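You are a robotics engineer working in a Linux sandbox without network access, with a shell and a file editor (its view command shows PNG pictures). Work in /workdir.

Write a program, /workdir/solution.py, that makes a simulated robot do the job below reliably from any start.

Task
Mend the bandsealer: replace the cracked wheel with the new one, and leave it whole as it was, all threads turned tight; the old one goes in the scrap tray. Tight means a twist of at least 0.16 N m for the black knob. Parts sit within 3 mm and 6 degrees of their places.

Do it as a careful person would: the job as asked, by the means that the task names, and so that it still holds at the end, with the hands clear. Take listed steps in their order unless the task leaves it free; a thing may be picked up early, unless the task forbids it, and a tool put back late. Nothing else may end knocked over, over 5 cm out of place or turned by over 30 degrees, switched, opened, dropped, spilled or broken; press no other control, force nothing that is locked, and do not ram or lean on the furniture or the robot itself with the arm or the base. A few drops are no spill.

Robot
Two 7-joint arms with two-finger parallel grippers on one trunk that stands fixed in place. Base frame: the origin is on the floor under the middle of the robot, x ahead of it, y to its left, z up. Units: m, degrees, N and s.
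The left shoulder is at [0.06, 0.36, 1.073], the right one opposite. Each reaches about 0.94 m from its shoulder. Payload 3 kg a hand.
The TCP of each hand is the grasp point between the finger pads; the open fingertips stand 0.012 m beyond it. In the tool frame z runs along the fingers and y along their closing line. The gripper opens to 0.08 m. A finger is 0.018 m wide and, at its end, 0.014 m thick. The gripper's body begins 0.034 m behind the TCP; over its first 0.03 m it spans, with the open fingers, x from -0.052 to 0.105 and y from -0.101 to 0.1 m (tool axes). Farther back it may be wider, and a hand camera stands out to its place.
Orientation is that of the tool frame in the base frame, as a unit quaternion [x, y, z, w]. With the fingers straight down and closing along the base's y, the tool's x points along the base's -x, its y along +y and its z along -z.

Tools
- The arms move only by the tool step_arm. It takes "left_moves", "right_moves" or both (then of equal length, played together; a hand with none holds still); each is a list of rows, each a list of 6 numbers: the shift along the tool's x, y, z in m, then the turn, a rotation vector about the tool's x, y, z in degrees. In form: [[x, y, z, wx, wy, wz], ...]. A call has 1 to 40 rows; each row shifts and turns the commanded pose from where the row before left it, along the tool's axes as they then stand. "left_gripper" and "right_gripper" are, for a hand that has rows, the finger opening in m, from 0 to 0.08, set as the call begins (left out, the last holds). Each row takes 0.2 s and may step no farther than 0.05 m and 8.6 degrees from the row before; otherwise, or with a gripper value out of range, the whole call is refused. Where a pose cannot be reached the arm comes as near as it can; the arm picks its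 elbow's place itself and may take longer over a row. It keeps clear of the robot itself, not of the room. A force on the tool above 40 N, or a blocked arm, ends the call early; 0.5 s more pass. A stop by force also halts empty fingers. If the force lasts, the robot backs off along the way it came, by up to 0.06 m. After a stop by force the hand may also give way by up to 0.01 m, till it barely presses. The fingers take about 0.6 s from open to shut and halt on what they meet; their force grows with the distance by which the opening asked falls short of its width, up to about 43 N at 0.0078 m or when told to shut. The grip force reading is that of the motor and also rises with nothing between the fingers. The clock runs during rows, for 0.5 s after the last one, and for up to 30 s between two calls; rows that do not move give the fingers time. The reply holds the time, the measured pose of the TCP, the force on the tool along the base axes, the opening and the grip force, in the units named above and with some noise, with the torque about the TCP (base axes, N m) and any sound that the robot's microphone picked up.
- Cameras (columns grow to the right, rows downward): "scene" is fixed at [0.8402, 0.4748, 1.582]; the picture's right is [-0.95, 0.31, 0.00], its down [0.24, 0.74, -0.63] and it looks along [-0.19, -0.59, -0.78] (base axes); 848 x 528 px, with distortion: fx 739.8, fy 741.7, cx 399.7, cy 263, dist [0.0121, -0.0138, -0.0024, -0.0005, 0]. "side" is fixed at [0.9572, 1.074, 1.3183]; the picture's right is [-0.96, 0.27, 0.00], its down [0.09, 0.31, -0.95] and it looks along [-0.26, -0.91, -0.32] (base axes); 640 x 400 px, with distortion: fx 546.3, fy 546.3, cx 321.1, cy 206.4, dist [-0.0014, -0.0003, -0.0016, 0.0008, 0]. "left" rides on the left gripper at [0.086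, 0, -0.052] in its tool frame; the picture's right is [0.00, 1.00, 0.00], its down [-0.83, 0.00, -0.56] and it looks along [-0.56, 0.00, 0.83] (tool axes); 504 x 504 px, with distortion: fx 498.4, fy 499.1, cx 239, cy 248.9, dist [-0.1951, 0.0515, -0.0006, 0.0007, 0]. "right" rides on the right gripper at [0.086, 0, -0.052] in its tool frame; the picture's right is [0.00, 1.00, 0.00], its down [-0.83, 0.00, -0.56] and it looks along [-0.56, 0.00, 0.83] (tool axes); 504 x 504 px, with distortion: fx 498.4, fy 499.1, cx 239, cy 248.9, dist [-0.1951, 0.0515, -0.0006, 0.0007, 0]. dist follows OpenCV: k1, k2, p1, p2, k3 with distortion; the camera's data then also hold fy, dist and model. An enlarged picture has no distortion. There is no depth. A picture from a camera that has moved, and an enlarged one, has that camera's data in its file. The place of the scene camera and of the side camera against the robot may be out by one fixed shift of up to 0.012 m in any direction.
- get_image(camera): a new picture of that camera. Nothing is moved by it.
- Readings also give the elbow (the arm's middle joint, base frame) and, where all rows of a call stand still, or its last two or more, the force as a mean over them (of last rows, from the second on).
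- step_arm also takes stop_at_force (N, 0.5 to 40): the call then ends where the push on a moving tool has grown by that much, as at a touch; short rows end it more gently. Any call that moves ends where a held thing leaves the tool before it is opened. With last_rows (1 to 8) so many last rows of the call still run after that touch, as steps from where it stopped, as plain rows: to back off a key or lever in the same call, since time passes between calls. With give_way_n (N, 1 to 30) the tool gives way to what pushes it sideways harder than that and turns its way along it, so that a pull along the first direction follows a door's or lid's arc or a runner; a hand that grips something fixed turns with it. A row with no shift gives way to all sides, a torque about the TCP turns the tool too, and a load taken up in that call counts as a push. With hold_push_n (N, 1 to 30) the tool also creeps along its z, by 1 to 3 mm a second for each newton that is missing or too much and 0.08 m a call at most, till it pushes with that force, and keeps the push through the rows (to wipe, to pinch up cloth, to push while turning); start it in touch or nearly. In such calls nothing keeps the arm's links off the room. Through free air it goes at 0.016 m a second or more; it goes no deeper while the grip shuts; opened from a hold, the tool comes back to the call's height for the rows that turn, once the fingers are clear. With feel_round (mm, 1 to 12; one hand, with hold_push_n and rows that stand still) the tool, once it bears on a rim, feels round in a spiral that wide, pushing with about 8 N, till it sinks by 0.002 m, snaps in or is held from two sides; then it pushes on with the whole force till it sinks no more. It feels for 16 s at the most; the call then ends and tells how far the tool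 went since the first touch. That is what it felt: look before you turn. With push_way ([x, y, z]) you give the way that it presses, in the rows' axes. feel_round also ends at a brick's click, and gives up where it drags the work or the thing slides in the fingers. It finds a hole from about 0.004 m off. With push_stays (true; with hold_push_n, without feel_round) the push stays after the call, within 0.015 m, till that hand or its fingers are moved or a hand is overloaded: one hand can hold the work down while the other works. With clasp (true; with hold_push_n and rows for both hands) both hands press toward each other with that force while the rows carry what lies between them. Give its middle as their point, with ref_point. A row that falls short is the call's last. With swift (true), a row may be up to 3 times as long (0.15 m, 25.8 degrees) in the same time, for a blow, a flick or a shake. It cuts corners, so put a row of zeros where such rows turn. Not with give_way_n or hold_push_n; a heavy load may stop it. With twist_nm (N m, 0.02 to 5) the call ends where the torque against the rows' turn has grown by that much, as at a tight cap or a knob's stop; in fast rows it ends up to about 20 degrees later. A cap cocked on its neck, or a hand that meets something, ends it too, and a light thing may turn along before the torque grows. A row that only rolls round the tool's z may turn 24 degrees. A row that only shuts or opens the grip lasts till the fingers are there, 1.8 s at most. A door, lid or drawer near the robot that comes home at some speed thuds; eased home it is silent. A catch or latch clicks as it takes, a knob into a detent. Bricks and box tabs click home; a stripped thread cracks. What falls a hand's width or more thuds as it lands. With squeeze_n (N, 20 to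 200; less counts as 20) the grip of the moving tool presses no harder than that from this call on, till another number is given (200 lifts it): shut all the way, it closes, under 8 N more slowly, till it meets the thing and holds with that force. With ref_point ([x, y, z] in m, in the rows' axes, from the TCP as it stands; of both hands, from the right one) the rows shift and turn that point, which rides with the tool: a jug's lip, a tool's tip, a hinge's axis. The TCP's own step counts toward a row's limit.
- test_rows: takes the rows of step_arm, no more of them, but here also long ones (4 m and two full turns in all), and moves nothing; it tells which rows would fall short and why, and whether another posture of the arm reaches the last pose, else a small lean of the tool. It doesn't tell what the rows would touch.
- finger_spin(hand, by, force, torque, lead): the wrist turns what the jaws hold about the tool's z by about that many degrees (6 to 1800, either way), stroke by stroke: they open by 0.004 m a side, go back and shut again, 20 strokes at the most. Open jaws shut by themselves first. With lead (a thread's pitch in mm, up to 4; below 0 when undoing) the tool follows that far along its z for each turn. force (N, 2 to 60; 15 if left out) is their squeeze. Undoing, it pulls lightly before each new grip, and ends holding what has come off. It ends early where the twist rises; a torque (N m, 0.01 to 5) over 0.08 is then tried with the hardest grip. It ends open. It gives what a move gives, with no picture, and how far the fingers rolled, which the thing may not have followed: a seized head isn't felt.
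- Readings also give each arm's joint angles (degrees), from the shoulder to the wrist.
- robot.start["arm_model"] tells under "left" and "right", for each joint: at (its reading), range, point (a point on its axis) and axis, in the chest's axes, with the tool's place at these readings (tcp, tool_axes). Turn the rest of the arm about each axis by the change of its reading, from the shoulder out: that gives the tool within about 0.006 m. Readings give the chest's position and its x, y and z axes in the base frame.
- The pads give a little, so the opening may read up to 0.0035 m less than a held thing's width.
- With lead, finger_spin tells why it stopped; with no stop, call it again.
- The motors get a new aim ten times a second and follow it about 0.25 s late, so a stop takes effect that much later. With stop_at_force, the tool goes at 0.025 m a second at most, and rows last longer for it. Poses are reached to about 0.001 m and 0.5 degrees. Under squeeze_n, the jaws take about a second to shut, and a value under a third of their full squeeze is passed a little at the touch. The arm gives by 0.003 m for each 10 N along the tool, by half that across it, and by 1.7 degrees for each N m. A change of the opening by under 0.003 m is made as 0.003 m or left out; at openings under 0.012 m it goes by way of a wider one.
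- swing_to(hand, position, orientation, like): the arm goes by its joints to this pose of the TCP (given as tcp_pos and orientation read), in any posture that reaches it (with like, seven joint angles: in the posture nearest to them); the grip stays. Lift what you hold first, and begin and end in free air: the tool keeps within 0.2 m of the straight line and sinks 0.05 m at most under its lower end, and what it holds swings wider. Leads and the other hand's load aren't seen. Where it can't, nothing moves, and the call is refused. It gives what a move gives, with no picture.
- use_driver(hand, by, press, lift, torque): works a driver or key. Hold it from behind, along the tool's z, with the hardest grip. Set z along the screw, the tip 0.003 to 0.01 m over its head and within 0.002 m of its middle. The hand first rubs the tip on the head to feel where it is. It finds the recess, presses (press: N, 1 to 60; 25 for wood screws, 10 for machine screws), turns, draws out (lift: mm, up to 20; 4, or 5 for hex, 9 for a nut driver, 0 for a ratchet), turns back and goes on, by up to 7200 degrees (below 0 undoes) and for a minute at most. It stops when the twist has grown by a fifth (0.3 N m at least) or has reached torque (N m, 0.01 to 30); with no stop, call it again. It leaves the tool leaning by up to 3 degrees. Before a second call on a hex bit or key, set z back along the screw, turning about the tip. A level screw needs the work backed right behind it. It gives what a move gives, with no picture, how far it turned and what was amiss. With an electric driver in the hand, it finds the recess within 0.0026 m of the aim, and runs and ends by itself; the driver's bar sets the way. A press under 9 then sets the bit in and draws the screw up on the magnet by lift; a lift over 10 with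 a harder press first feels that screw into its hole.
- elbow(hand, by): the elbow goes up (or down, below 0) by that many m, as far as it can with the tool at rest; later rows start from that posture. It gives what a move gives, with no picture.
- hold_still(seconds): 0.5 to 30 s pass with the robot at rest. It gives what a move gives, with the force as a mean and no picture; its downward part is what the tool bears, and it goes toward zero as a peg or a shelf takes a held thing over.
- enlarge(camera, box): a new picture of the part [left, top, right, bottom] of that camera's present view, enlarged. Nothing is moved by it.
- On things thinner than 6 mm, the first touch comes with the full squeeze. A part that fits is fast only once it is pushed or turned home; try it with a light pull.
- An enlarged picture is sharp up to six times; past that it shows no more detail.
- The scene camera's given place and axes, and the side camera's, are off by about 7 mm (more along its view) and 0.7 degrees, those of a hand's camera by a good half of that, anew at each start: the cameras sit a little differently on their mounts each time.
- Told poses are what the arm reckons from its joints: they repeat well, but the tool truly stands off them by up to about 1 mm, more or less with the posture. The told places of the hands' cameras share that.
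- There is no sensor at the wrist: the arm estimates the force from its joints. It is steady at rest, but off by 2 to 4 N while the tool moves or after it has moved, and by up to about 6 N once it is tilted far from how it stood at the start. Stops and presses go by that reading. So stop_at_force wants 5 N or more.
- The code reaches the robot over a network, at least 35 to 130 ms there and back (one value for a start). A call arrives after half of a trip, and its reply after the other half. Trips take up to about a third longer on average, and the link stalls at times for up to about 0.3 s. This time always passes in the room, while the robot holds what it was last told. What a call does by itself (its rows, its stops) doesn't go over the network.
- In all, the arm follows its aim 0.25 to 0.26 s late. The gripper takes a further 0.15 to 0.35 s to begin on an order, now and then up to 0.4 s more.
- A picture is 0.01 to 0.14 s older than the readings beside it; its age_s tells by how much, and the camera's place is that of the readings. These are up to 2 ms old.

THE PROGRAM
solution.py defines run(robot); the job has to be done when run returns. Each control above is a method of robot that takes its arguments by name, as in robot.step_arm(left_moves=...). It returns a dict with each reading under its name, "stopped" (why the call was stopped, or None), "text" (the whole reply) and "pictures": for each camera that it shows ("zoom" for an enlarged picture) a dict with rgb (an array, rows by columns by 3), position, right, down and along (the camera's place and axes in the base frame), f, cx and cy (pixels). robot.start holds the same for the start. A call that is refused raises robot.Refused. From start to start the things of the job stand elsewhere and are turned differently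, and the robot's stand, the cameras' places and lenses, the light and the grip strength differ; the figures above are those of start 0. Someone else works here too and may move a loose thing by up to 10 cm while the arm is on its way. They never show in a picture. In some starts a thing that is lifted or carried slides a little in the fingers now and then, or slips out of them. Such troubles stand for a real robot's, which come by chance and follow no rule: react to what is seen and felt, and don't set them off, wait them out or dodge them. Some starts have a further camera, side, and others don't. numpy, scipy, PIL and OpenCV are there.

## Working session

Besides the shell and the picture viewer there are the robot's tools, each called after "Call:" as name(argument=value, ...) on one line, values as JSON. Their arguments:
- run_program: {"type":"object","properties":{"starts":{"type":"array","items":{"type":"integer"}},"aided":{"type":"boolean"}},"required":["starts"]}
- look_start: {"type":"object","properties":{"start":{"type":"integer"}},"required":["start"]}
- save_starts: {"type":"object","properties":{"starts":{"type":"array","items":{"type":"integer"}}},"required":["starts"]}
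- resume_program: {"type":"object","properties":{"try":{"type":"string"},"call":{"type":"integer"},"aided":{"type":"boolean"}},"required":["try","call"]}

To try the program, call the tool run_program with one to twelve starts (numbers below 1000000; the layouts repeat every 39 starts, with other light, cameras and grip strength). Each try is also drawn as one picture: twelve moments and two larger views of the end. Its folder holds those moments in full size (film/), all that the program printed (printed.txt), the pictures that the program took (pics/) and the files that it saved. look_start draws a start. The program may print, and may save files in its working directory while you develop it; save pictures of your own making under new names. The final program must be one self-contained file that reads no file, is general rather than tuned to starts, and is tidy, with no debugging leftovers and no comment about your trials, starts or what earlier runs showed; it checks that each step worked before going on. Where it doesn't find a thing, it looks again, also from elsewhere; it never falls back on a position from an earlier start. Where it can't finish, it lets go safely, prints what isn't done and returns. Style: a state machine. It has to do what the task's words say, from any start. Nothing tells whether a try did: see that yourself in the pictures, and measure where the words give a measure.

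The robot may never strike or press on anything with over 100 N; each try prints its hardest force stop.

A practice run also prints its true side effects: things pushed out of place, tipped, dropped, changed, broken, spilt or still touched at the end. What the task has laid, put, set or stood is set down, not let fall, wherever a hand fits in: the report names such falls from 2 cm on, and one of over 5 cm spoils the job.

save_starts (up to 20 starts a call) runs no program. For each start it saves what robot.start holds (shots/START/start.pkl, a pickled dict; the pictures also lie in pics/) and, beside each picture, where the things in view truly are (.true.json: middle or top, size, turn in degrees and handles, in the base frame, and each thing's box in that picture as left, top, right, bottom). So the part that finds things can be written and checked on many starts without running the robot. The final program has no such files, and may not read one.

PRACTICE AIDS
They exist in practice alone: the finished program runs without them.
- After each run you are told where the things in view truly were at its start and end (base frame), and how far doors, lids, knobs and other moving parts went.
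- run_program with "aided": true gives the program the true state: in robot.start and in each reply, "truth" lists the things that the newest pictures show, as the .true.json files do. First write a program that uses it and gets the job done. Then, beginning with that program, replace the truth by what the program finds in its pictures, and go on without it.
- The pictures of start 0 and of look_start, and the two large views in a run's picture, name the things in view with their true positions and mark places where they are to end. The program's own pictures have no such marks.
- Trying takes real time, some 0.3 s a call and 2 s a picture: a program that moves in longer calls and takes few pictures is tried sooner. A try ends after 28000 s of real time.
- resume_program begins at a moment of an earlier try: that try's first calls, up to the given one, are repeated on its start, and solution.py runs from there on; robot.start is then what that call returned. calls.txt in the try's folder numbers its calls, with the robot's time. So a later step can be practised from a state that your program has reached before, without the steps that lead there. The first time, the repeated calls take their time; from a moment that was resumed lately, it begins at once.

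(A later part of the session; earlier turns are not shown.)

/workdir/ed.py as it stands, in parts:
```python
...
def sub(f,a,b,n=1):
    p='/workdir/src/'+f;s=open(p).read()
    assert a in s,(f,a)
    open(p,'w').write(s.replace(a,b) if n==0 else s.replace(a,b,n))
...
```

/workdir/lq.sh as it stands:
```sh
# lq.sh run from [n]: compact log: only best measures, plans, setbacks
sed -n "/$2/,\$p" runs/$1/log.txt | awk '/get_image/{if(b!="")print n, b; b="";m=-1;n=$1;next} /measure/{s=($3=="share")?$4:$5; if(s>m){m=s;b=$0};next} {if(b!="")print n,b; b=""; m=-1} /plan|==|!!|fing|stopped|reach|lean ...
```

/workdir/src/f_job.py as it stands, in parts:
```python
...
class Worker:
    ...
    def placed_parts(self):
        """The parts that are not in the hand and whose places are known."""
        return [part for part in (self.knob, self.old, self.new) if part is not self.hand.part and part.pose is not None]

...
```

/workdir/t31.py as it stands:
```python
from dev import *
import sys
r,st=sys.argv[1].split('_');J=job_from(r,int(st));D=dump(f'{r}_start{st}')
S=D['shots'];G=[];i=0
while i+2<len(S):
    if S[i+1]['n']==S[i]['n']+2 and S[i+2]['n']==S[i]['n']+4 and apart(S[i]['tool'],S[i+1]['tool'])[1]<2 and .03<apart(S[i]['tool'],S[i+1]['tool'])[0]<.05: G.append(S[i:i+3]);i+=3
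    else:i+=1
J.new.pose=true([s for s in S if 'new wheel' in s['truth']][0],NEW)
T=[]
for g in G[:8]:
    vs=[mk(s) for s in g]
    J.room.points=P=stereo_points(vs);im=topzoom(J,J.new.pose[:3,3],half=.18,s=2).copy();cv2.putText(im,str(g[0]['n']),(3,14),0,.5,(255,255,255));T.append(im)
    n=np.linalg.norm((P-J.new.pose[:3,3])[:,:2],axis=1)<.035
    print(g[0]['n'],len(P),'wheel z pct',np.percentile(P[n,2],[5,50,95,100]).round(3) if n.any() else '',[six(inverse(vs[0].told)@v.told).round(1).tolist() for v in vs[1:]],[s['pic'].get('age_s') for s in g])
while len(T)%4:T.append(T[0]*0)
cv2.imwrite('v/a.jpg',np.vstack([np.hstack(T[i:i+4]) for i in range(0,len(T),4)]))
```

```bash
cd /workdir && cat src/g_job.py; cat src/z_fault.py; cat build.sh
```

```text
# ---------------------------------------------------------------------------------------- the job

class State(Enum):
    SURVEY = "look over the bench"
    UNSCREW = "unscrew the knob"
    PARK_KNOB = "put the knob aside"
    PULL_OLD = "pull the cracked wheel off"
    SCRAP_OLD = "put the cracked wheel in the scrap tray"
    FIT_NEW = "put the new wheel on the shaft"
    START_KNOB = "start the knob on its thread"
    TIGHTEN = "turn the knob tight"
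    CHECK = "check the work"
    RECOVER = "draw back, look around and free the hand"
    GIVE_UP = "let go safely"
    END = "end"


STEPS = list(State)[:list(State).index(State.RECOVER)]


class Job(Worker):
    """Each state is the method of the same name, which gives the next state or raises a Setback."""

    def __init__(self, robot):
        super().__init__(robot)
        self.state = self.step = State.SURVEY  # step: the one of the STEPS that is being worked on
        self.visits = Counter()
        self.shaft = None  # the pose of a seated wheel, as the fitter's camera saw the cracked one
        self.seat = None  # the height of the tight knob, as it saw that

    def run(self):
        while self.state is not State.END:
            if self.state in STEPS:
                self.step = self.state
                self.visits[self.step] += 1
                if self.visits[self.step] > TRIES:
                    self.state = State.GIVE_UP
            try:
                self.state = getattr(self, self.state.name.lower())()
            except (Setback, self.robot.Refused) as setback:
                print(f"Could not {self.state.value}: {setback}.")
                self.state = {State.RECOVER: self.step, State.GIVE_UP: State.END}.get(self.state, State.RECOVER)

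    def survey(self):
        """Find all that the job needs before anything is taken apart."""
        for hand in self.hands:
            self.hand = hand
            self.park()
        self.find_sealer()
        self.fitter = self.handiest(self.sealer[:3, 3])
        self.use(self.fitter)
        self.scan(self.overlook(apply(self.sealer, [0, 0.12, DECK_Z])))
        self.travel(self.over_shaft(0.11))
        if not self.measure_sealer(self.hand.view(), self.sealer):
            raise Setback("the sealer could not be measured")
        self.find(self.new)
        self.scan(self.find_tray())
        return State.UNSCREW

    def unscrew(self):
        if self.on_shaft(self.find(self.knob)):
            self.look_at_knob()
            self.seat = self.seat or self.knob.pose[2, 3]
            self.take_knob_off()
        return State.PARK_KNOB

    def park_knob(self):
        if not self.hand.part and self.on_shaft(self.find(self.knob)):
            return State.UNSCREW
        berth = Berth([self.sealer @ pose(KNOB_REST + KNOB_H * UP)])
        self.take(self.knob, berth)
        self.put(self.carry(berth, 0.04))
        if apart(self.find(self.knob), berth.places[0])[0] > 0.012:
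            raise Setback("it does not stand where it was put")
        return State.PULL_OLD

    def pull_old(self):
        if self.shaft is None:
            self.reach_for(self.old, self.tray_berth())
            self.shaft = self.old.pose
            self.lift(self.old)
        return State.SCRAP_OLD

    def scrap_old(self):
        """A wheel that has fallen into the tray is taken up and set down, too, unless that proves impossible."""
        unsettled = not self.old.set_down and self.visits[self.step] < TRIES
        if self.hand.part or unsettled or not self.in_tray(self.find(self.old)):
            self.take(self.old, self.tray_berth())
            self.put(self.carry_to_tray())
        if not self.in_tray(self.find(self.old)):
            raise Setback("it lies outside the tray")
        return State.FIT_NEW

    def fit_new(self):
        if not self.seated(self.find(self.new)):
            berth = Berth([self.shaft], 90, lean=SHAFT_LEAN)
            self.take(self.new, berth)
            self.slip_over(self.carry(berth, WHEEL_H + STUD_TOP + 0.012), WHEEL_H)
            self.release()
        if not self.seated(self.find(self.new)):
            raise Setback("it does not sit on its seat")
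        return State.START_KNOB

    def start_knob(self):
        if self.hand.part or not self.on_shaft(self.find(self.knob)):
            berth = Berth([raised(self.shaft, KNOB_H + THREAD_LENGTH)], lean=4)
            self.take(self.knob, berth)
            self.slip_over(self.carry(berth, 0.02), STUD_TOP - THREAD_LENGTH)
            self.knob.pose, self.hand.part = levelled(self.hand.tool @ self.hand.held), None
            self.spin(360, torque=TIGHT)
        return State.TIGHTEN

    def tighten(self):
        if not self.on_shaft(self.find(self.knob)):
            return State.START_KNOB
        self.look_at_knob()
        for _ in range(7):
            before = self.knob.pose[2, 3]
            self.reach_knob()
            tight = "torque asked" in self.spin(720, torque=TIGHT)
            self.look_at_knob()
            seated, stalled = self.knob.pose[2, 3] < self.seat + 0.0015, self.knob.pose[2, 3] > before - 0.0008
            if seated and tight:
                return State.CHECK
            if seated and stalled:
                break
            if tight or stalled:
                print("The knob has not taken its thread; it is started anew.")
                self.take_knob_off()
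                return State.START_KNOB
        raise Setback("it does not come tight")

    def check(self):
        """The wheel and the knob were measured on the shaft; the scrap is looked at once more."""
        self.refine(self.old, self.find_tray())
        if not self.in_tray(self.find(self.old)):
            return State.SCRAP_OLD
        self.park()
        print("The new wheel is on, the knob is tight, and the cracked wheel lies in the scrap tray.")
        return State.END

    def recover(self):
        hand = self.hand
        if not hand.part:
            hand.open(min(hand.opening + 0.004, 0.08))
        if hand.tool[2, 3] < self.bench + LOW:
            hand.move(raised(hand.tool, 0.04), 0.005, PULL)
        if hand.part:
            self.gauge()
        self.review(hand.tool)
        if hand.part:
            self.map_room()
            self.put(self.carry(Berth(self.rests(hand.part)), 0.04))
        return self.step

    def give_up(self):
        print("Not done: " + "; ".join(step.value for step in STEPS[STEPS.index(self.step):]) + ".")
        if self.hand.part:
            self.hand.move(raised(self.hand.tool, self.bench - self.hand.tool[2, 3]), 0.004, TOUCH)
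            self.release()
        self.park()
        return State.END

    # The knob on its stud.

    def look_at_knob(self):
        """Measure the knob from just above it."""
        self.use(self.fitter)
        self.hand.open(2 * KNOB_R + TAKE_PLAY)
        self.travel(self.over_shaft(self.knob.pose[2, 3] - self.sealer[2, 3] + 0.035))
        self.refine(self.knob)
        if self.knob.pose is None or not self.on_shaft(self.knob.pose):
            raise Setback("the knob is not on its stud")

    def reach_knob(self):
        self.hand.go(pose(self.knob.pose[:3, 3] - self.knob.depth * UP, self.over_shaft(0)[:3, :3]), 0.005, TOUCH)

    def take_knob_off(self):
        for _ in range(6):
            self.reach_knob()
            self.spin(-720)
            if self.hand.opening < 2 * KNOB_R + 0.003:
                self.lift(self.knob)
                return
            self.look_at_knob()
        raise Setback("the knob does not come off its thread")

    def spin(self, by, **options):
        """Turn the knob along its thread. Gives the reason why that ended early, if it did."""
        hand, before = self.hand, self.hand.tool
        reply = hand.call("finger_spin", hand=hand.name, by=by, force=25, lead=np.sign(by) * THREAD_PITCH, **options)
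        self.knob.pose = pose(hand.tool[:3, 3] - before[:3, 3]) @ self.knob.pose
        return reply["stopped"] or ""

    # The wheels' places.

    def seated(self, place):
        return apart(place, self.shaft)[0] < 0.003

    def in_tray(self, place):
        x, y, z = apply(inverse(self.tray), self.old.middle(place))
        return (np.abs([x, y]) < TRAY_HALF - WHEEL_H / 2).all() and z < TRAY_H + 0.005

    def tray_berth(self):
        spots = ((0, 0), (0, 0.012), (0, -0.012), (0.008, 0), (-0.008, 0))
        return Berth([self.tray @ pose([x, y, TRAY_WALL + WHEEL_H]) for x, y in spots])

    def carry_to_tray(self):
        """Bring the held wheel over the tray, following the tray if it has been moved."""
        for _ in range(4):
            goal, expected = self.carry(self.tray_berth(), 0.1), self.tray
            seen = spot_tray(self.hand.view(), Plan(expected[:2, 3], 0.2), self.bench)
            if not seen:
                self.find_tray()
                continue
            self.tray = seen[0][1]
            if apart(self.tray, expected)[0] < 0.008 and abs(wrap(yaw_of(inverse(expected) @ self.tray), 180)) < 10:
                return goal
        raise Setback("the tray does not stay in one place")


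def run(robot):
    Job(robot).run()

# ---- fault injection
import zlib
_F = dict(n=0)
_step0 = Hand.step
def _step(self, rows, **options):
    if "rng" not in _F:
        _F["rng"] = np.random.default_rng(zlib.crc32(np.asarray(self.robot.start["pictures"]["scene"]["rgb"]).tobytes()) + _SEED)
    rng = _F["rng"]
    if self.part and not options and _F["n"] < 1 and rng.random() < _P[self.part.name] and _J[0].state.name != "RECOVER":
        _F["n"] += 1; k = int(rng.integers(1, len(rows) + 1))
        self.call("step_arm", **{self.name + "_moves": rows[:k]})
        if _TOPPLE:
            self.call("step_arm", **{self.name + "_moves": [[0, 0, -0.015, 0, 0, 0]] * 2})
            sgn = 1 if self.stretch(self.tool @ pose([0, 0, 0], turn("y", 50))) < self.stretch(self.tool @ pose([0, 0, 0], turn("y", -50))) else -1
            T0 = self.tool
            self.call("step_arm", **{self.name + "_moves": [[0, 0, 0, 0, 8 * sgn, 0]] * 7})
        self.call("step_arm", **{self.name + "_moves": [STILL], self.name + "_gripper": self.opening + 0.005})
        self.call("step_arm", **{self.name + "_moves": [STILL] * 3})
        self.call("step_arm", **{self.name + "_moves": [STILL], self.name + "_gripper": 0.0}, squeeze_n=SQUEEZE)
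        if _TOPPLE: self.call("step_arm", **{self.name + "_moves": [[0, 0, 0, 0, -8 * sgn, 0]] * 7})
        print("INJECT", self.part.name, "call", _N[0], "at", apply(inverse(_J[0].sealer), self.tool[:3, 3]).round(3).tolist()); _log("INJECT")
        self.check_grip()
        return False
    return _step0(self, rows, **options)
Hand.step = _step
_SEED, _TOPPLE = 0, True
_P = {"knob": 0.3, "cracked wheel": 0.1, "new wheel": 0.2}
cd /workdir
cat src/a_head.py src/b_view.py src/c_fit.py src/d_hand.py src/e_room.py src/f_job.py src/g_job.py > final.py
cp final.py per.py
if [ "$1" = final ]; then cp final.py solution.py; elif [ "$1" = fault ]; then cat final.py src/z_debug.py src/z_fault.py > solution.py; else cat final.py src/z_debug.py > solution.py; fi
python3 -m py_compile solution.py; wc -l final.py
```

```bash
cd /workdir && cp -r src src_v5 && python3 - <<'E'
from ed import *
sub('f_job.py','''        return [part for part in (self.knob, self.old, self.new) if part is not self.hand.part and part.pose is not None]''','''        parts = (self.knob, self.old, self.new)
        return [part for part in parts if part is not self.hand.part and part.pose is not None]''')
E
sed -i 's/^_SEED, _TOPPLE = .*/_SEED, _TOPPLE = 5, False/; s/^_P = .*/_P = {"knob": 0.2, "cracked wheel": 0.35, "new wheel": 0.25}/' src/z_fault.py && sh build.sh fault && awk 'length>120' final.py; export OMP_NUM_THREADS=1; python3 t31.py 024_221
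```

```text
1520 final.py
9 13763 wheel z pct  [[0.2, -36.3, -16.6, 0.0, 0.0, -0.1], [39.7, 0.2, -0.8, 0.0, 0.0, -0.1]] [0.092, 0.101, 0.109]
19 11416 wheel z pct [0.74 0.76 0.76 0.8 ] [[0.9, -28.5, -27.5, -0.0, -0.0, 0.0], [39.2, 0.9, 0.7, -0.0, -0.0, -0.0]] [0.098, 0.103, 0.108]
25 5784 wheel z pct [0.74 0.76 0.77 0.77] [[-0.2, -23.8, -32.0, 0.0, 0.0, -0.0], [39.9, 0.2, -0.7, -0.0, 0.0, -0.0]] [0.093, 0.118, 0.096]
34 14163 wheel z pct  [[0.7, -37.3, -10.6, 0.4, 0.2, 0.1], [39.8, -0.5, -0.7, -0.0, -0.2, 0.2]] [0.117, 0.116, 0.087]
98 12105 wheel z pct [0.72 0.73 0.75 0.8 ] [[0.0, -28.4, -27.8, 0.0, 0.0, -0.0], [39.6, -0.5, 0.4, 0.0, 0.0, 0.0]] [0.097, 0.103, 0.117]
104 7423 wheel z pct [0.5  0.74 0.74 0.75] [[-0.3, -23.3, -32.7, 0.0, -0.0, 0.0], [39.6, 0.7, 0.9, 0.1, -0.1, 0.0]] [0.093, 0.092, 0.113]
```

View /workdir/v/a.jpg

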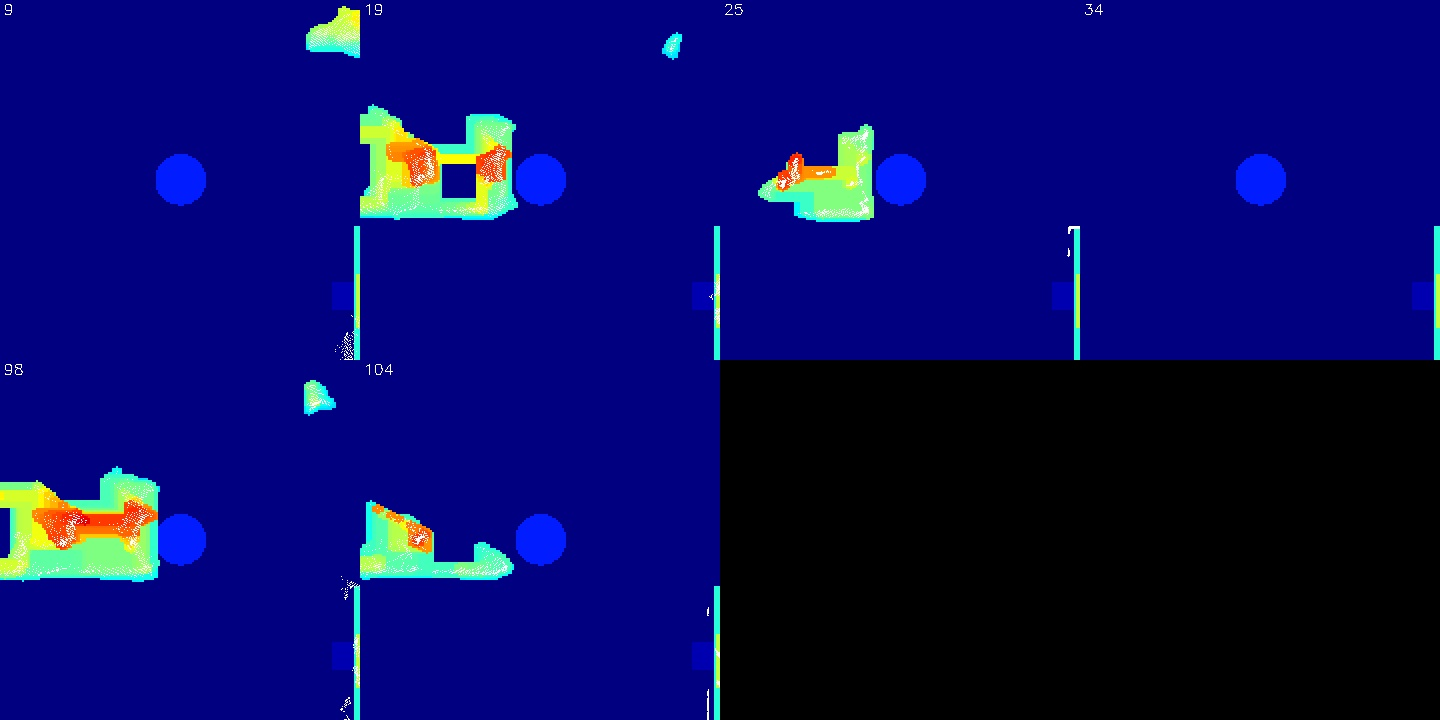

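Call:
run_program(starts=[228,230,231,232,233,234,235,236,237,238,239,240], aided=true)

```text
start 228: the program ran to its end; ended at 680 s after 179 calls; force stops 0; side effects: none; picture: runs/025_start228/film.png
truly, at the start (base frame, m): new wheel middle [0.685, 0.182, 0.752], turned 139.0 degrees; black knob middle [0.658, 0.063, 0.846], turned -135.0 degrees; cracked wheel middle [0.658, 0.063, 0.824], turned -135.0 degrees; band scrap top [0.598, -0.124, 0.744], turned -157.0 degrees; scrap tray middle [0.598, -0.124, 0.755], turned -157.0 degrees; band sealer leaflet middle [0.891, -0.262, 0.873], turned -135.0 degrees
truly, at the end (base frame, m): new wheel middle [0.659, 0.063, 0.824], turned 136.0 degrees; black knob middle [0.658, 0.063, 0.846], turned -68.0 degrees; cracked wheel middle [0.601, -0.125, 0.756], turned 114.0 degrees; band scrap top [0.598, -0.124, 0.744], turned -157.0 degrees
INJECT knob call 65 at [0.065, 0.078, 0.026]
Could not put the knob aside: the knob slipped out of the fingers.
The new wheel is on, the knob is tight, and the cracked wheel lies in the scrap tray.
{'PARK_KNOB': 2} END

start 230: the program ran to its end; ended at 643 s after 236 calls; force stops 0; side effects: none; picture: runs/025_start230/film.png
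truly, at the start (base frame, m): new wheel middle [0.853, -0.397, 0.752], turned 46.0 degrees; black knob middle [0.56, -0.171, 0.846], turned 180.0 degrees; cracked wheel middle [0.56, -0.171, 0.824], turned -180.0 degrees; band scrap top [0.42, -0.312, 0.744], turned -154.0 degrees; band sealer leaflet middle [0.513, -0.526, 0.873], turned 178.0 degrees; scrap tray middle [0.42, -0.312, 0.755], turned -154.0 degrees
truly, at the end (base frame, m): new wheel middle [0.889, -0.451, 0.752], turned 46.0 degrees; black knob middle [0.496, -0.249, 0.816], turned 58.0 degrees; cracked wheel middle [0.421, -0.313, 0.756], turned -63.0 degrees; band scrap top [0.42, -0.313, 0.744], turned -154.0 degrees; band sealer leaflet middle [0.513, -0.526, 0.873], turned 178.0 degrees; scrap tray middle [0.42, -0.313, 0.755], turned -154.0 degrees
INJECT knob call 63 at [0.064, 0.079, 0.034]
Could not put the knob aside: the knob slipped out of the fingers.
Could not put the new wheel on the shaft: the new wheel cannot be reached.
Could not put the new wheel on the shaft: the new wheel cannot be reached.
Could not put the new wheel on the shaft: the new wheel cannot be reached.
Could not put the new wheel on the shaft: the new wheel cannot be reached.
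Could not put the new wheel on the shaft: the new wheel cannot be reached.
Not done: put the new wheel on the shaft; start the knob on its thread; turn the knob tight; check the work.
{'PARK_KNOB': 2, 'FIT_NEW': 6} END

start 231: the program ran to its end; ended at 724 s after 192 calls; force stops 0; side effects: none; picture: runs/025_start231/film.png
truly, at the start (base frame, m): new wheel middle [0.797, 0.28, 0.752], turned 141.0 degrees; black knob middle [0.588, 0.205, 0.846], turned -135.0 degrees; cracked wheel middle [0.588, 0.205, 0.824], turned -135.0 degrees; band scrap top [0.503, -0.011, 0.744], turned -122.0 degrees; scrap tray middle [0.503, -0.011, 0.755], turned -122.0 degrees
truly, at the end (base frame, m): new wheel middle [0.588, 0.205, 0.824], turned 46.0 degrees; black knob middle [0.588, 0.205, 0.846], turned -39.0 degrees; cracked wheel middle [0.505, -0.016, 0.756], turned 145.0 degrees; band scrap top [0.503, -0.012, 0.744], turned -122.0 degrees
INJECT new wheel call 100 at [-0.201, 0.097, 0.054]
Could not put the new wheel on the shaft: the new wheel slipped out of the fingers.
The new wheel is on, the knob is tight, and the cracked wheel lies in the scrap tray.
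{'FIT_NEW': 2} END

start 232: the program ran to its end; ended at 677 s after 178 calls; force stops 0; side effects: none; picture: runs/025_start232/film.png
truly, at the start (base frame, m): new wheel middle [0.798, -0.354, 0.752], turned -125.0 degrees; black knob middle [0.56, -0.321, 0.846], turned 180.0 degrees; cracked wheel middle [0.56, -0.321, 0.824], turned 180.0 degrees; band scrap top [0.4, -0.459, 0.744], turned -159.0 degrees; band sealer leaflet middle [0.534, -0.658, 0.873], turned -178.0 degrees; scrap tray middle [0.4, -0.459, 0.755], turned -159.0 degrees
truly, at the end (base frame, m): new wheel middle [0.56, -0.321, 0.824], turned 0.0 degrees; black knob middle [0.56, -0.321, 0.846], turned -103.0 degrees; cracked wheel middle [0.4, -0.46, 0.756], turned -129.0 degrees; band scrap top [0.4, -0.459, 0.744], turned -159.0 degrees; scrap tray middle [0.4, -0.459, 0.755], turned -159.0 degrees; band sealer leaflet middle [0.534, -0.658, 0.873], turned -178.0 degrees
INJECT knob call 63 at [0.043, 0.051, 0.037]
Could not put the knob aside: the knob slipped out of the fingers.
The new wheel is on, the knob is tight, and the cracked wheel lies in the scrap tray.
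{'PARK_KNOB': 2} END

start 233: the program ran to its end; ended at 725 s after 202 calls; force stops 0; side effects: none; picture: runs/025_start233/film.png
truly, at the start (base frame, m): new wheel middle [0.784, -0.435, 0.752], turned 136.0 degrees; black knob middle [0.51, -0.321, 0.846], turned 180.0 degrees; cracked wheel middle [0.51, -0.321, 0.824], turned -180.0 degrees; band scrap top [0.34, -0.389, 0.744], turned -151.0 degrees; band sealer leaflet middle [0.457, -0.674, 0.873], turned -178.0 degrees; scrap tray middle [0.34, -0.389, 0.755], turned -151.0 degrees
truly, at the end (base frame, m): new wheel middle [0.51, -0.321, 0.824], turned 90.0 degrees; black knob middle [0.51, -0.321, 0.846], turned -113.0 degrees; cracked wheel middle [0.327, -0.394, 0.756], turned -179.0 degrees; band scrap top [0.326, -0.392, 0.744], turned -149.0 degrees; band sealer leaflet middle [0.457, -0.674, 0.873], turned -178.0 degrees; scrap tray middle [0.326, -0.392, 0.755], turned -149.0 degrees
INJECT cracked wheel call 82 at [0.105, 0.044, 0.054]
Could not put the cracked wheel in the scrap tray: the cracked wheel slipped out of the fingers.
The new wheel is on, the knob is tight, and the cracked wheel lies in the scrap tray.
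{'SCRAP_OLD': 2} END

start 234: the program ran to its end; ended at 695 s after 193 calls; force stops 0; side effects: none; picture: runs/025_start234/film.png
truly, at the start (base frame, m): new wheel middle [0.626, 0.068, 0.752], turned 29.0 degrees; black knob middle [0.729, 0.063, 0.846], turned -135.0 degrees; cracked wheel middle [0.729, 0.063, 0.824], turned -135.0 degrees; band scrap top [0.645, -0.113, 0.744], turned -126.0 degrees; scrap tray middle [0.645, -0.113, 0.755], turned -126.0 degrees
truly, at the end (base frame, m): new wheel middle [0.729, 0.063, 0.824], turned 45.0 degrees; black knob middle [0.729, 0.063, 0.846], turned -88.0 degrees; cracked wheel middle [0.648, -0.114, 0.756], turned 144.0 degrees; band scrap top [0.645, -0.113, 0.744], turned -126.0 degrees
INJECT knob call 66 at [0.063, 0.078, 0.026]
Could not put the knob aside: the knob slipped out of the fingers.
The new wheel is on, the knob is tight, and the cracked wheel lies in the scrap tray.
{'PARK_KNOB': 2} END

start 235: the program ran to its end; ended at 700 s after 176 calls; force stops 0; side effects: none; picture: runs/025_start235/film.png
truly, at the start (base frame, m): new wheel middle [0.706, 0.311, 0.752], turned -22.0 degrees; black knob middle [0.552, 0.169, 0.846], turned -135.0 degrees; cracked wheel middle [0.552, 0.169, 0.824], turned -135.0 degrees; band scrap top [0.481, -0.012, 0.744], turned -125.0 degrees; band sealer leaflet middle [0.768, -0.076, 0.873], turned -131.0 degrees; scrap tray middle [0.481, -0.012, 0.755], turned -125.0 degrees
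truly, at the end (base frame, m): new wheel middle [0.552, 0.169, 0.824], turned 46.0 degrees; black knob middle [0.552, 0.169, 0.846], turned 165.0 degrees; cracked wheel middle [0.48, -0.013, 0.756], turned 144.0 degrees; band scrap top [0.481, -0.012, 0.744], turned -125.0 degrees
INJECT knob call 63 at [0.046, 0.056, 0.037]
Could not put the knob aside: the knob slipped out of the fingers.
The new wheel is on, the knob is tight, and the cracked wheel lies in the scrap tray.
{'PARK_KNOB': 2} END

start 236: the program ran to its end; ended at 976 s after 380 calls; force stops 0; side effects: none; picture: runs/025_start236/film.png
truly, at the start (base frame, m): new wheel middle [0.813, -0.384, 0.752], turned 31.0 degrees; black knob middle [0.66, -0.171, 0.846], turned 180.0 degrees; cracked wheel middle [0.66, -0.171, 0.824], turned 180.0 degrees; band scrap top [0.481, -0.346, 0.744], turned -148.0 degrees; scrap tray middle [0.481, -0.346, 0.755], turned -148.0 degrees
truly, at the end (base frame, m): new wheel middle [0.566, -0.334, 0.766], turned 145.0 degrees; black knob middle [0.595, -0.248, 0.816], turned 67.0 degrees; cracked wheel middle [0.478, -0.346, 0.756], turned -126.0 degrees; band scrap top [0.481, -0.347, 0.744], turned -148.0 degrees; scrap tray middle [0.481, -0.347, 0.755], turned -148.0 degrees
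INJECT cracked wheel call 81 at [0.179, 0.175, 0.054]
Could not put the cracked wheel in the scrap tray: the cracked wheel slipped out of the fingers.
Could not put the new wheel on the shaft: the new wheel slipped out of the fingers.
Could not put the new wheel on the shaft: the new wheel slipped out of the fingers.
Could not put the new wheel on the shaft: the right hand stopped 42 mm short.
Could not put the new wheel on the shaft: the new wheel is not to be seen.
Could not put the new wheel on the shaft: the new wheel is not to be seen.
Not done: put the new wheel on the shaft; start the knob on its thread; turn the knob tight; check the work.
{'SCRAP_OLD': 2, 'FIT_NEW': 6} END

start 237: the program ran to its end; ended at 651 s after 173 calls; force stops 0; side effects: none; picture: runs/025_start237/film.png
truly, at the start (base frame, m): new wheel middle [0.525, -0.489, 0.752], turned 71.0 degrees; black knob middle [0.51, -0.321, 0.846], turned 180.0 degrees; cracked wheel middle [0.51, -0.321, 0.824], turned 180.0 degrees; band scrap top [0.365, -0.472, 0.744], turned -155.0 degrees; scrap tray middle [0.365, -0.472, 0.755], turned -155.0 degrees; band sealer leaflet middle [0.548, -0.724, 0.873], turned -179.0 degrees
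truly, at the end (base frame, m): new wheel middle [0.51, -0.321, 0.824], turned -90.0 degrees; black knob middle [0.51, -0.321, 0.846], turned 47.0 degrees; cracked wheel middle [0.366, -0.47, 0.756], turned -125.0 degrees; band scrap top [0.365, -0.472, 0.744], turned -155.0 degrees; scrap tray middle [0.365, -0.472, 0.755], turned -155.0 degrees
INJECT knob call 61 at [0.064, 0.077, 0.021]
Could not put the knob aside: the knob slipped out of the fingers.
The new wheel is on, the knob is tight, and the cracked wheel lies in the scrap tray.
{'PARK_KNOB': 2} END

start 238: the program ran to its end; ended at 694 s after 181 calls; force stops 0; side effects: none; picture: runs/025_start238/film.png
truly, at the start (base frame, m): new wheel middle [0.798, 0.31, 0.752], turned 10.0 degrees; black knob middle [0.623, 0.099, 0.846], turned -135.0 degrees; cracked wheel middle [0.623, 0.099, 0.824], turned -135.0 degrees; band scrap top [0.578, -0.162, 0.744], turned -154.0 degrees; scrap tray middle [0.578, -0.162, 0.755], turned -154.0 degrees
truly, at the end (base frame, m): new wheel middle [0.623, 0.098, 0.824], turned 45.0 degrees; black knob middle [0.623, 0.099, 0.846], turned 112.0 degrees; cracked wheel middle [0.578, -0.161, 0.756], turned 117.0 degrees; band scrap top [0.578, -0.162, 0.744], turned -154.0 degrees
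INJECT knob call 67 at [0.063, 0.079, 0.022]
Could not put the knob aside: the knob slipped out of the fingers.
The new wheel is on, the knob is tight, and the cracked wheel lies in the scrap tray.
{'PARK_KNOB': 2} END

start 239: the program ran to its end; ended at 660 s after 181 calls; force stops 0; side effects: none; picture: runs/025_start239/film.png
truly, at the start (base frame, m): new wheel middle [0.788, 0.189, 0.752], turned 156.0 degrees; black knob middle [0.588, 0.134, 0.846], turned -135.0 degrees; cracked wheel middle [0.588, 0.134, 0.824], turned -135.0 degrees; band scrap top [0.527, -0.044, 0.744], turned -139.0 degrees; band sealer leaflet middle [0.815, -0.087, 0.873], turned -133.0 degrees; scrap tray middle [0.527, -0.044, 0.755], turned -139.0 degrees
truly, at the end (base frame, m): new wheel middle [0.588, 0.134, 0.824], turned -45.0 degrees; black knob middle [0.588, 0.134, 0.846], turned -23.0 degrees; cracked wheel middle [0.529, -0.041, 0.756], turned 142.0 degrees; band scrap top [0.527, -0.044, 0.744], turned -139.0 degrees
INJECT cracked wheel call 81 at [-0.001, 0.0, 0.054]
Could not put the cracked wheel in the scrap tray: the cracked wheel slipped out of the fingers.
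The new wheel is on, the knob is tight, and the cracked wheel lies in the scrap tray.
{'SCRAP_OLD': 2} END

start 240: the program ran to its end; ended at 543 s after 188 calls; force stops 0; side effects: band worn on the floor; band worn was dropped, not set down; picture: runs/025_start240/film.png
truly, at the start (base frame, m): new wheel middle [0.732, 0.06, 0.752], turned -65.0 degrees; black knob middle [0.588, 0.134, 0.846], turned -135.0 degrees; cracked wheel middle [0.588, 0.134, 0.824], turned -135.0 degrees; band scrap top [0.531, -0.111, 0.744], turned -128.0 degrees; scrap tray middle [0.531, -0.111, 0.755], turned -128.0 degrees; band sealer leaflet middle [0.821, -0.14, 0.873], turned -128.0 degrees
truly, at the end (base frame, m): new wheel middle [0.732, 0.06, 0.752], turned -65.0 degrees; black knob middle [0.598, 0.033, 0.816], turned -62.0 degrees; band scrap top [0.531, -0.111, 0.744], turned -128.0 degrees
INJECT cracked wheel call 83 at [0.021, 0.014, 0.054]
Could not put the cracked wheel in the scrap tray: the cracked wheel slipped out of the fingers.
Could not put the cracked wheel in the scrap tray: the cracked wheel is not to be seen.
Could not put the cracked wheel in the scrap tray: the cracked wheel is not to be seen.
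Could not put the cracked wheel in the scrap tray: the cracked wheel is not to be seen.
Could not put the cracked wheel in the scrap tray: the cracked wheel is not to be seen.
Not done: put the cracked wheel in the scrap tray; put the new wheel on the shaft; start the knob on its thread; turn the knob tight; check the work.
{'SCRAP_OLD': 6} END
```

```bash
cd /workdir && sh lq.sh 025_start230 "== fit_new" 40 200; cat dev.py | head -60; cat src/z_debug.py
```

```text
== fit_new cpu 90
   plan new wheel right yaw(sealer) 165 lean 20 off [-1.0 -1.0 -2.0] gap 12 strain 0.1 None
122  new wheel share 1.00 d 0.18 tilt 0.3 err [0.5 -0.7 -0.2] yaw 0.2 tt 0
126  new wheel share 1.00 d 0.59 tilt 0.7 err [3.2 -2.5 -3.9] yaw 6.5 tt 0
132  new wheel share 1.00 d 0.40 tilt 0.5 err [5.3 -4.0 -3.7] yaw -2.1 tt 0
!! setback the new wheel cannot be reached
== recover cpu 112
144  knob share 0.60 d 0.18 tilt 0.5 err [0.1 -0.0 0.5] yaw -0.5 tt 0
146  cracked wheel share 0.62 d 0.24 tilt 0.5 err [-1.1 0.5 2.8] yaw -1.6 tt 0
== fit_new cpu 117
148  new wheel share 1.00 d 0.65 tilt 0.6 err [9.5 -7.9 -10.0] yaw -1.5 tt 0
154  new wheel share 1.00 d 0.41 tilt 0.6 err [5.8 -4.3 -3.8] yaw -2.2 tt 0
!! setback the new wheel cannot be reached
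== recover cpu 134
167  knob share 0.61 d 0.18 tilt 0.4 err [0.2 -0.3 0.4] yaw -0.5 tt 0
169  cracked wheel share 0.65 d 0.24 tilt 0.4 err [-1.3 0.7 2.6] yaw -1.7 tt 0
== fit_new cpu 139
171  new wheel share 1.00 d 0.65 tilt 1.0 err [8.6 -7.6 -9.5] yaw 3.1 tt 0
177  new wheel share 1.00 d 0.41 tilt 0.7 err [5.6 -5.0 -3.8] yaw -0.5 tt 0
!! setback the new wheel cannot be reached
== recover cpu 154
189  knob share 0.59 d 0.18 tilt 0.5 err [0.4 -0.5 0.7] yaw -0.5 tt 0
191  cracked wheel share 0.62 d 0.24 tilt 0.4 err [-0.7 0.7 2.8] yaw -3.0 tt 0
== fit_new cpu 158
193  new wheel share 1.00 d 0.66 tilt 1.0 err [11.8 -9.6 -11.5] yaw -3.3 tt 0
199  new wheel share 1.00 d 0.41 tilt 0.8 err [5.9 -4.9 -3.9] yaw -0.1 tt 0
!! setback the new wheel cannot be reached
== recover cpu 173
211  knob share 0.60 d 0.18 tilt 0.5 err [0.2 -0.3 0.6] yaw -0.4 tt 0
213  cracked wheel share 0.62 d 0.24 tilt 0.5 err [-0.6 0.6 2.5] yaw -2.2 tt 0
== fit_new cpu 177
215  new wheel share 1.00 d 0.66 tilt 1.0 err [12.3 -9.9 -12.6] yaw -2.2 tt 0
221  new wheel share 1.00 d 0.41 tilt 0.8 err [5.9 -5.1 -3.6] yaw -1.2 tt 0
!! setback the new wheel cannot be reached
== recover cpu 192
233  knob share 0.60 d 0.18 tilt 0.4 err [0.5 -0.4 0.6] yaw -0.5 tt 0
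235  cracked wheel share 0.62 d 0.24 tilt 0.4 err [-0.8 0.7 2.4] yaw -1.8 tt 0
== give_up cpu 196
from per import *
import per,pickle
np.set_printoptions(suppress=True,linewidth=170,precision=2)
def six(m): return np.r_[m[:3,3]*1000,Rotation.from_matrix(m[:3,:3]).as_rotvec(degrees=True)]
def dump(run):
    import glob
    return pickle.load(open(glob.glob(f'runs/{run}*/dump.pkl')[0],'rb'))
def shot(D,n): return [s for s in D['shots'] if s['n']==n][0]
def mk(s): return View(s['pic'],s['tool']@s['mount'],s['tool'],s['opening'])
W=Worker.__new__(Worker)
KNOB=Part("knob", "dark", knob_outline, KNOB_R, KNOB_H, 45, False, 0.003)
OLD=Part("cracked wheel", "brown", wheel_outline, WHEEL_R, WHEEL_H, 90, False, 0.002)
NEW=Part("new wheel", "red", wheel_outline, WHEEL_R, WHEEL_H, 90, True, 0.002)
def true(s,part):
    t=s['truth'][{'knob':'black knob'}.get(part.name,part.name)]
    return yawed(t['yaw']+(22.5 if part.name=='knob' else 0),np.array(t['centre'])+UP*part.height/2)
def draw(v,frame,outline,s=2,crop=None):
    im=cv2.resize(v.rgb.astype(np.uint8),None,fx=s,fy=s,interpolation=cv2.INTER_CUBIC)
    loc=inverse(v.camera)@frame
    for p,t,_ in outline(v,inverse(loc)[:3,3]):
        for u in v.pixels(apply(loc,p)): cv2.circle(im,tuple(np.round((u+.5)*s-.5).astype(int)),1,(0,255,0),-1)
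    p,px,n,tr=find_edges(v,frame,outline,2.5,True)
    for u in px: cv2.circle(im,tuple(np.round((u+.5)*s-.5).astype(int)),1,(0,0,255),-1)
    if crop:
        c=(v.project(apply(frame,[0,0,-.01]))*s).astype(int);c=np.clip(c,crop//2,504*s-crop//2);im=im[c[1]-crop//2:c[1]+crop//2,c[0]-crop//2:c[0]+crop//2]
    return im[...,::-1]
class FakeRobot:
    def __init__(s,i): s.start=pickle.load(open(f'shots/{i%39}/start.pkl','rb'))
def job_from(run,start):
    D=dump(run);J=Job(FakeRobot(start));J.sealer,J.tray,J.room.points=D['sealer'],D['tray'],D['points']
    J.hand=J.fitter=J.handiest(J.sealer[:3,3]);T=D['shots'][-1]
    for p in (J.knob,J.old,J.new):
        try:p.pose=true(T,p)
        except KeyError:pass
    J.shaft=J.sealer
    return J
def topview(J):
    J.map_room();h=(J.room.distance==0).sum(0)*2
    return cv2.applyColorMap(np.clip(h*1.3,0,255).astype(np.uint8),cv2.COLORMAP_JET)[::-1]
def topzoom(J,p,half=.2,s=3):
    J.map_room();h=(J.room.heights-BENCH_Z)*1000
    im=cv2.applyColorMap(np.clip(h*1.6,0,255).astype(np.uint8),cv2.COLORMAP_JET)
    _,r,c=J.room.cells(apply(J.room.to_sealer,p));n=int(half/.002)
    im=cv2.copyMakeBorder(im,n,n,n,n,0)[r:r+2*n,c:c+2*n];im=cv2.resize(im,None,fx=s,fy=s,interpolation=0)
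    for q in apply(J.room.to_sealer,J.room.points):
        u=((q[:2]-apply(J.room.to_sealer,p)[:2]+half)/.002*s).astype(int)
        if q[2]>BENCH_Z+.048: cv2.circle(im,tuple(u),0,(255,255,255))
    return im[::-1]
def job_from(run,start):
    D=dump(f'{run}_start{start}');J=Job(FakeRobot(start));J.sealer,J.tray,J.room.points=D['sealer'],D['tray'],D['points']
    J.hand=J.fitter=J.handiest(J.sealer[:3,3]);T=D['shots'][-1]
    for p in (J.knob,J.old,J.new):
        try:p.pose=true(T,p)
        except KeyError:pass
    J.shaft=J.sealer
    return J
def dump(run):
    import glob
    return pickle.load(open((glob.glob(f'runs/{run}/dump.pkl')+glob.glob(f'runs/{run}*/dump.pkl'))[0],'rb'))


# ---- development layer
import pickle, sys, time as _t
_LOG = open("log.txt", "w"); _SH = []; _TR = {}; _N = [0]; _J = []
def _six(m): return np.r_[m[:3, 3] * 1000, Rotation.from_matrix(m[:3, :3]).as_rotvec(degrees=True)].round(1).tolist()
def _log(*a): print(*a, file=_LOG, flush=True)
class _Spy:
    def __init__(s, r): s._r = r; s.start = r.start; s.Refused = r.Refused
    def __getattr__(s, n):
        f = getattr(s._r, n)
        def g(**k):
            r = f(**k); _N[0] += 1
            for t in r.get("truth") or []: _TR[t["name"]] = t
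            h = k.get("hand") or ("left" if "left_moves" in k else "right")
            if n in ("get_image", "enlarge"): _log(_N[0], n, k.get("camera"))
            elif n == "test_rows": _log(_N[0], n, r["text"][:200])
            else:
                extra = [l for l in r["text"].split("\n") if not l.startswith(("left_", "right_", "chest", "time", "left joints", "right joints", "stops so", "stopped"))]
                T = pose(r[h + "_tcp_pos"], Rotation.from_quat(r[h + "_orientation"]).as_matrix())
                _log(_N[0], n[:4], h[0], len(k.get(h + "_moves", [])), *[f"{a[-7:]}={b}" for a, b in k.items() if "moves" not in a and a != "hand"], "t", r["time"], r[h + "_tcp_pos"],
                     "yaw %.1f lean %.1f" % (yaw_of(T), 180 - tilt_of(T)), "F", r[h + "_ft_force"], "Mz", r[h + "_moment"][2], "w", r[h + "_opening"], "q7", r[h + "_joint angles"][-1], (r["stopped"] or "")[:360], extra or "")
            return r
        return g
def _wrapm(cls, name, post):
    f = getattr(cls, name)
    def g(self, *a, **k):
        r = f(self, *a, **k); post(self, r, *a, **k); return r
    setattr(cls, name, g)
_TN = {"knob": "black knob"}
def _pm(part, r, view, guess, *a, **k):
    t = _TR.get(_TN.get(part.name, part.name)); e = ""
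    if t:
        e = "err %s yaw %.1f truetilt %s" % (((part.middle(r[0]) - t["centre"]) * 1000).round(1).tolist(), wrap(yaw_of(r[0]) - t["yaw"] - (22.5 if part.name == "knob" else 0), part.symmetry), t["tilt"])
    _log("   measure", part.name, "share %.2f" % r[1], "d %.2f" % apart(view.camera, r[0])[0], "moved", _six(inverse(guess) @ r[0]), "tilt %.1f" % tilt_of(r[0]), e)
_wrapm(Part, "measure", _pm)
def _pv(h, v):
    _SH.append(dict(n=_N[0], hand=h.name, held=h.held if h.part else None, pic=h.readings["pictures"][h.name], tool=v.tool, opening=v.opening, mount=h.mount, truth=dict(_TR), state=_J[0].state.name))
_wrapm(Hand, "view", _pv)
def _pp(w, r, part, berth):
    h, tool, rest = r; loc = inverse(part.pose) @ tool
    _log("   plan", part.name, h.name, "yaw(sealer) %.0f lean %.0f" % (yaw_of(inverse(w.sealer) @ tool), np.degrees(np.arctan2(-tool[2, 0], -tool[2, 2]))), "off", (loc[:3, 3] * 1000).round().tolist(),
         "gap %.0f" % (1000 * w.room.clearance(h, tool[None], hand_skin(2 * part.radius + TAKE_PLAY))[0]), "strain %.1f" % h.strain(tool), rest and apply(inverse(w.sealer), rest.places[0][:3, 3]).round(3).tolist())
_wrapm(Worker, "plan", _pp)
_fo = fit_outline
def fit_outline(view, guess, outline, *a, **k):
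    r = _fo(view, guess, outline, *a, **k)
    if outline in (sealer_outline, finger_outline): _log("   fit", outline.__name__, "share %.2f" % r[1], "moved", _six(inverse(guess) @ r[0]), "at", _six(r[0]))
    return r
_st = spot_tray
def spot_tray(*a, **k):
    R = _st(*a, **k); t = _TR.get("scrap tray"); r = R[0] if R else (0, None)
    _log("   tray %.2f" % r[0], r[1] is not None and (r[1][:2, 3].round(3), round(float(yaw_of(r[1])))), t and (t["centre"], t["yaw"] % 180))
    return R
for _s in State:
    if hasattr(Job, _s.name.lower()):
        def _mk(name):
            f = getattr(Job, name)
            def g(self):
                _log("==", name, "cpu %.0f" % _t.process_time())
                try: return f(self)
                except Setback as e: _log("!! setback", e); raise
            setattr(Job, name, g)
        _mk(_s.name.lower())
def run(robot):
    job = Job(_Spy(robot)); _J.append(job)
    try: job.run()
    finally:
        print(dict((k.name, v) for k, v in job.visits.items() if v != 1), job.state.name)
        pickle.dump(dict(shots=_SH, points=job.room.points, sealer=job.sealer, tray=job.tray), open("dump.pkl", "wb"))
```

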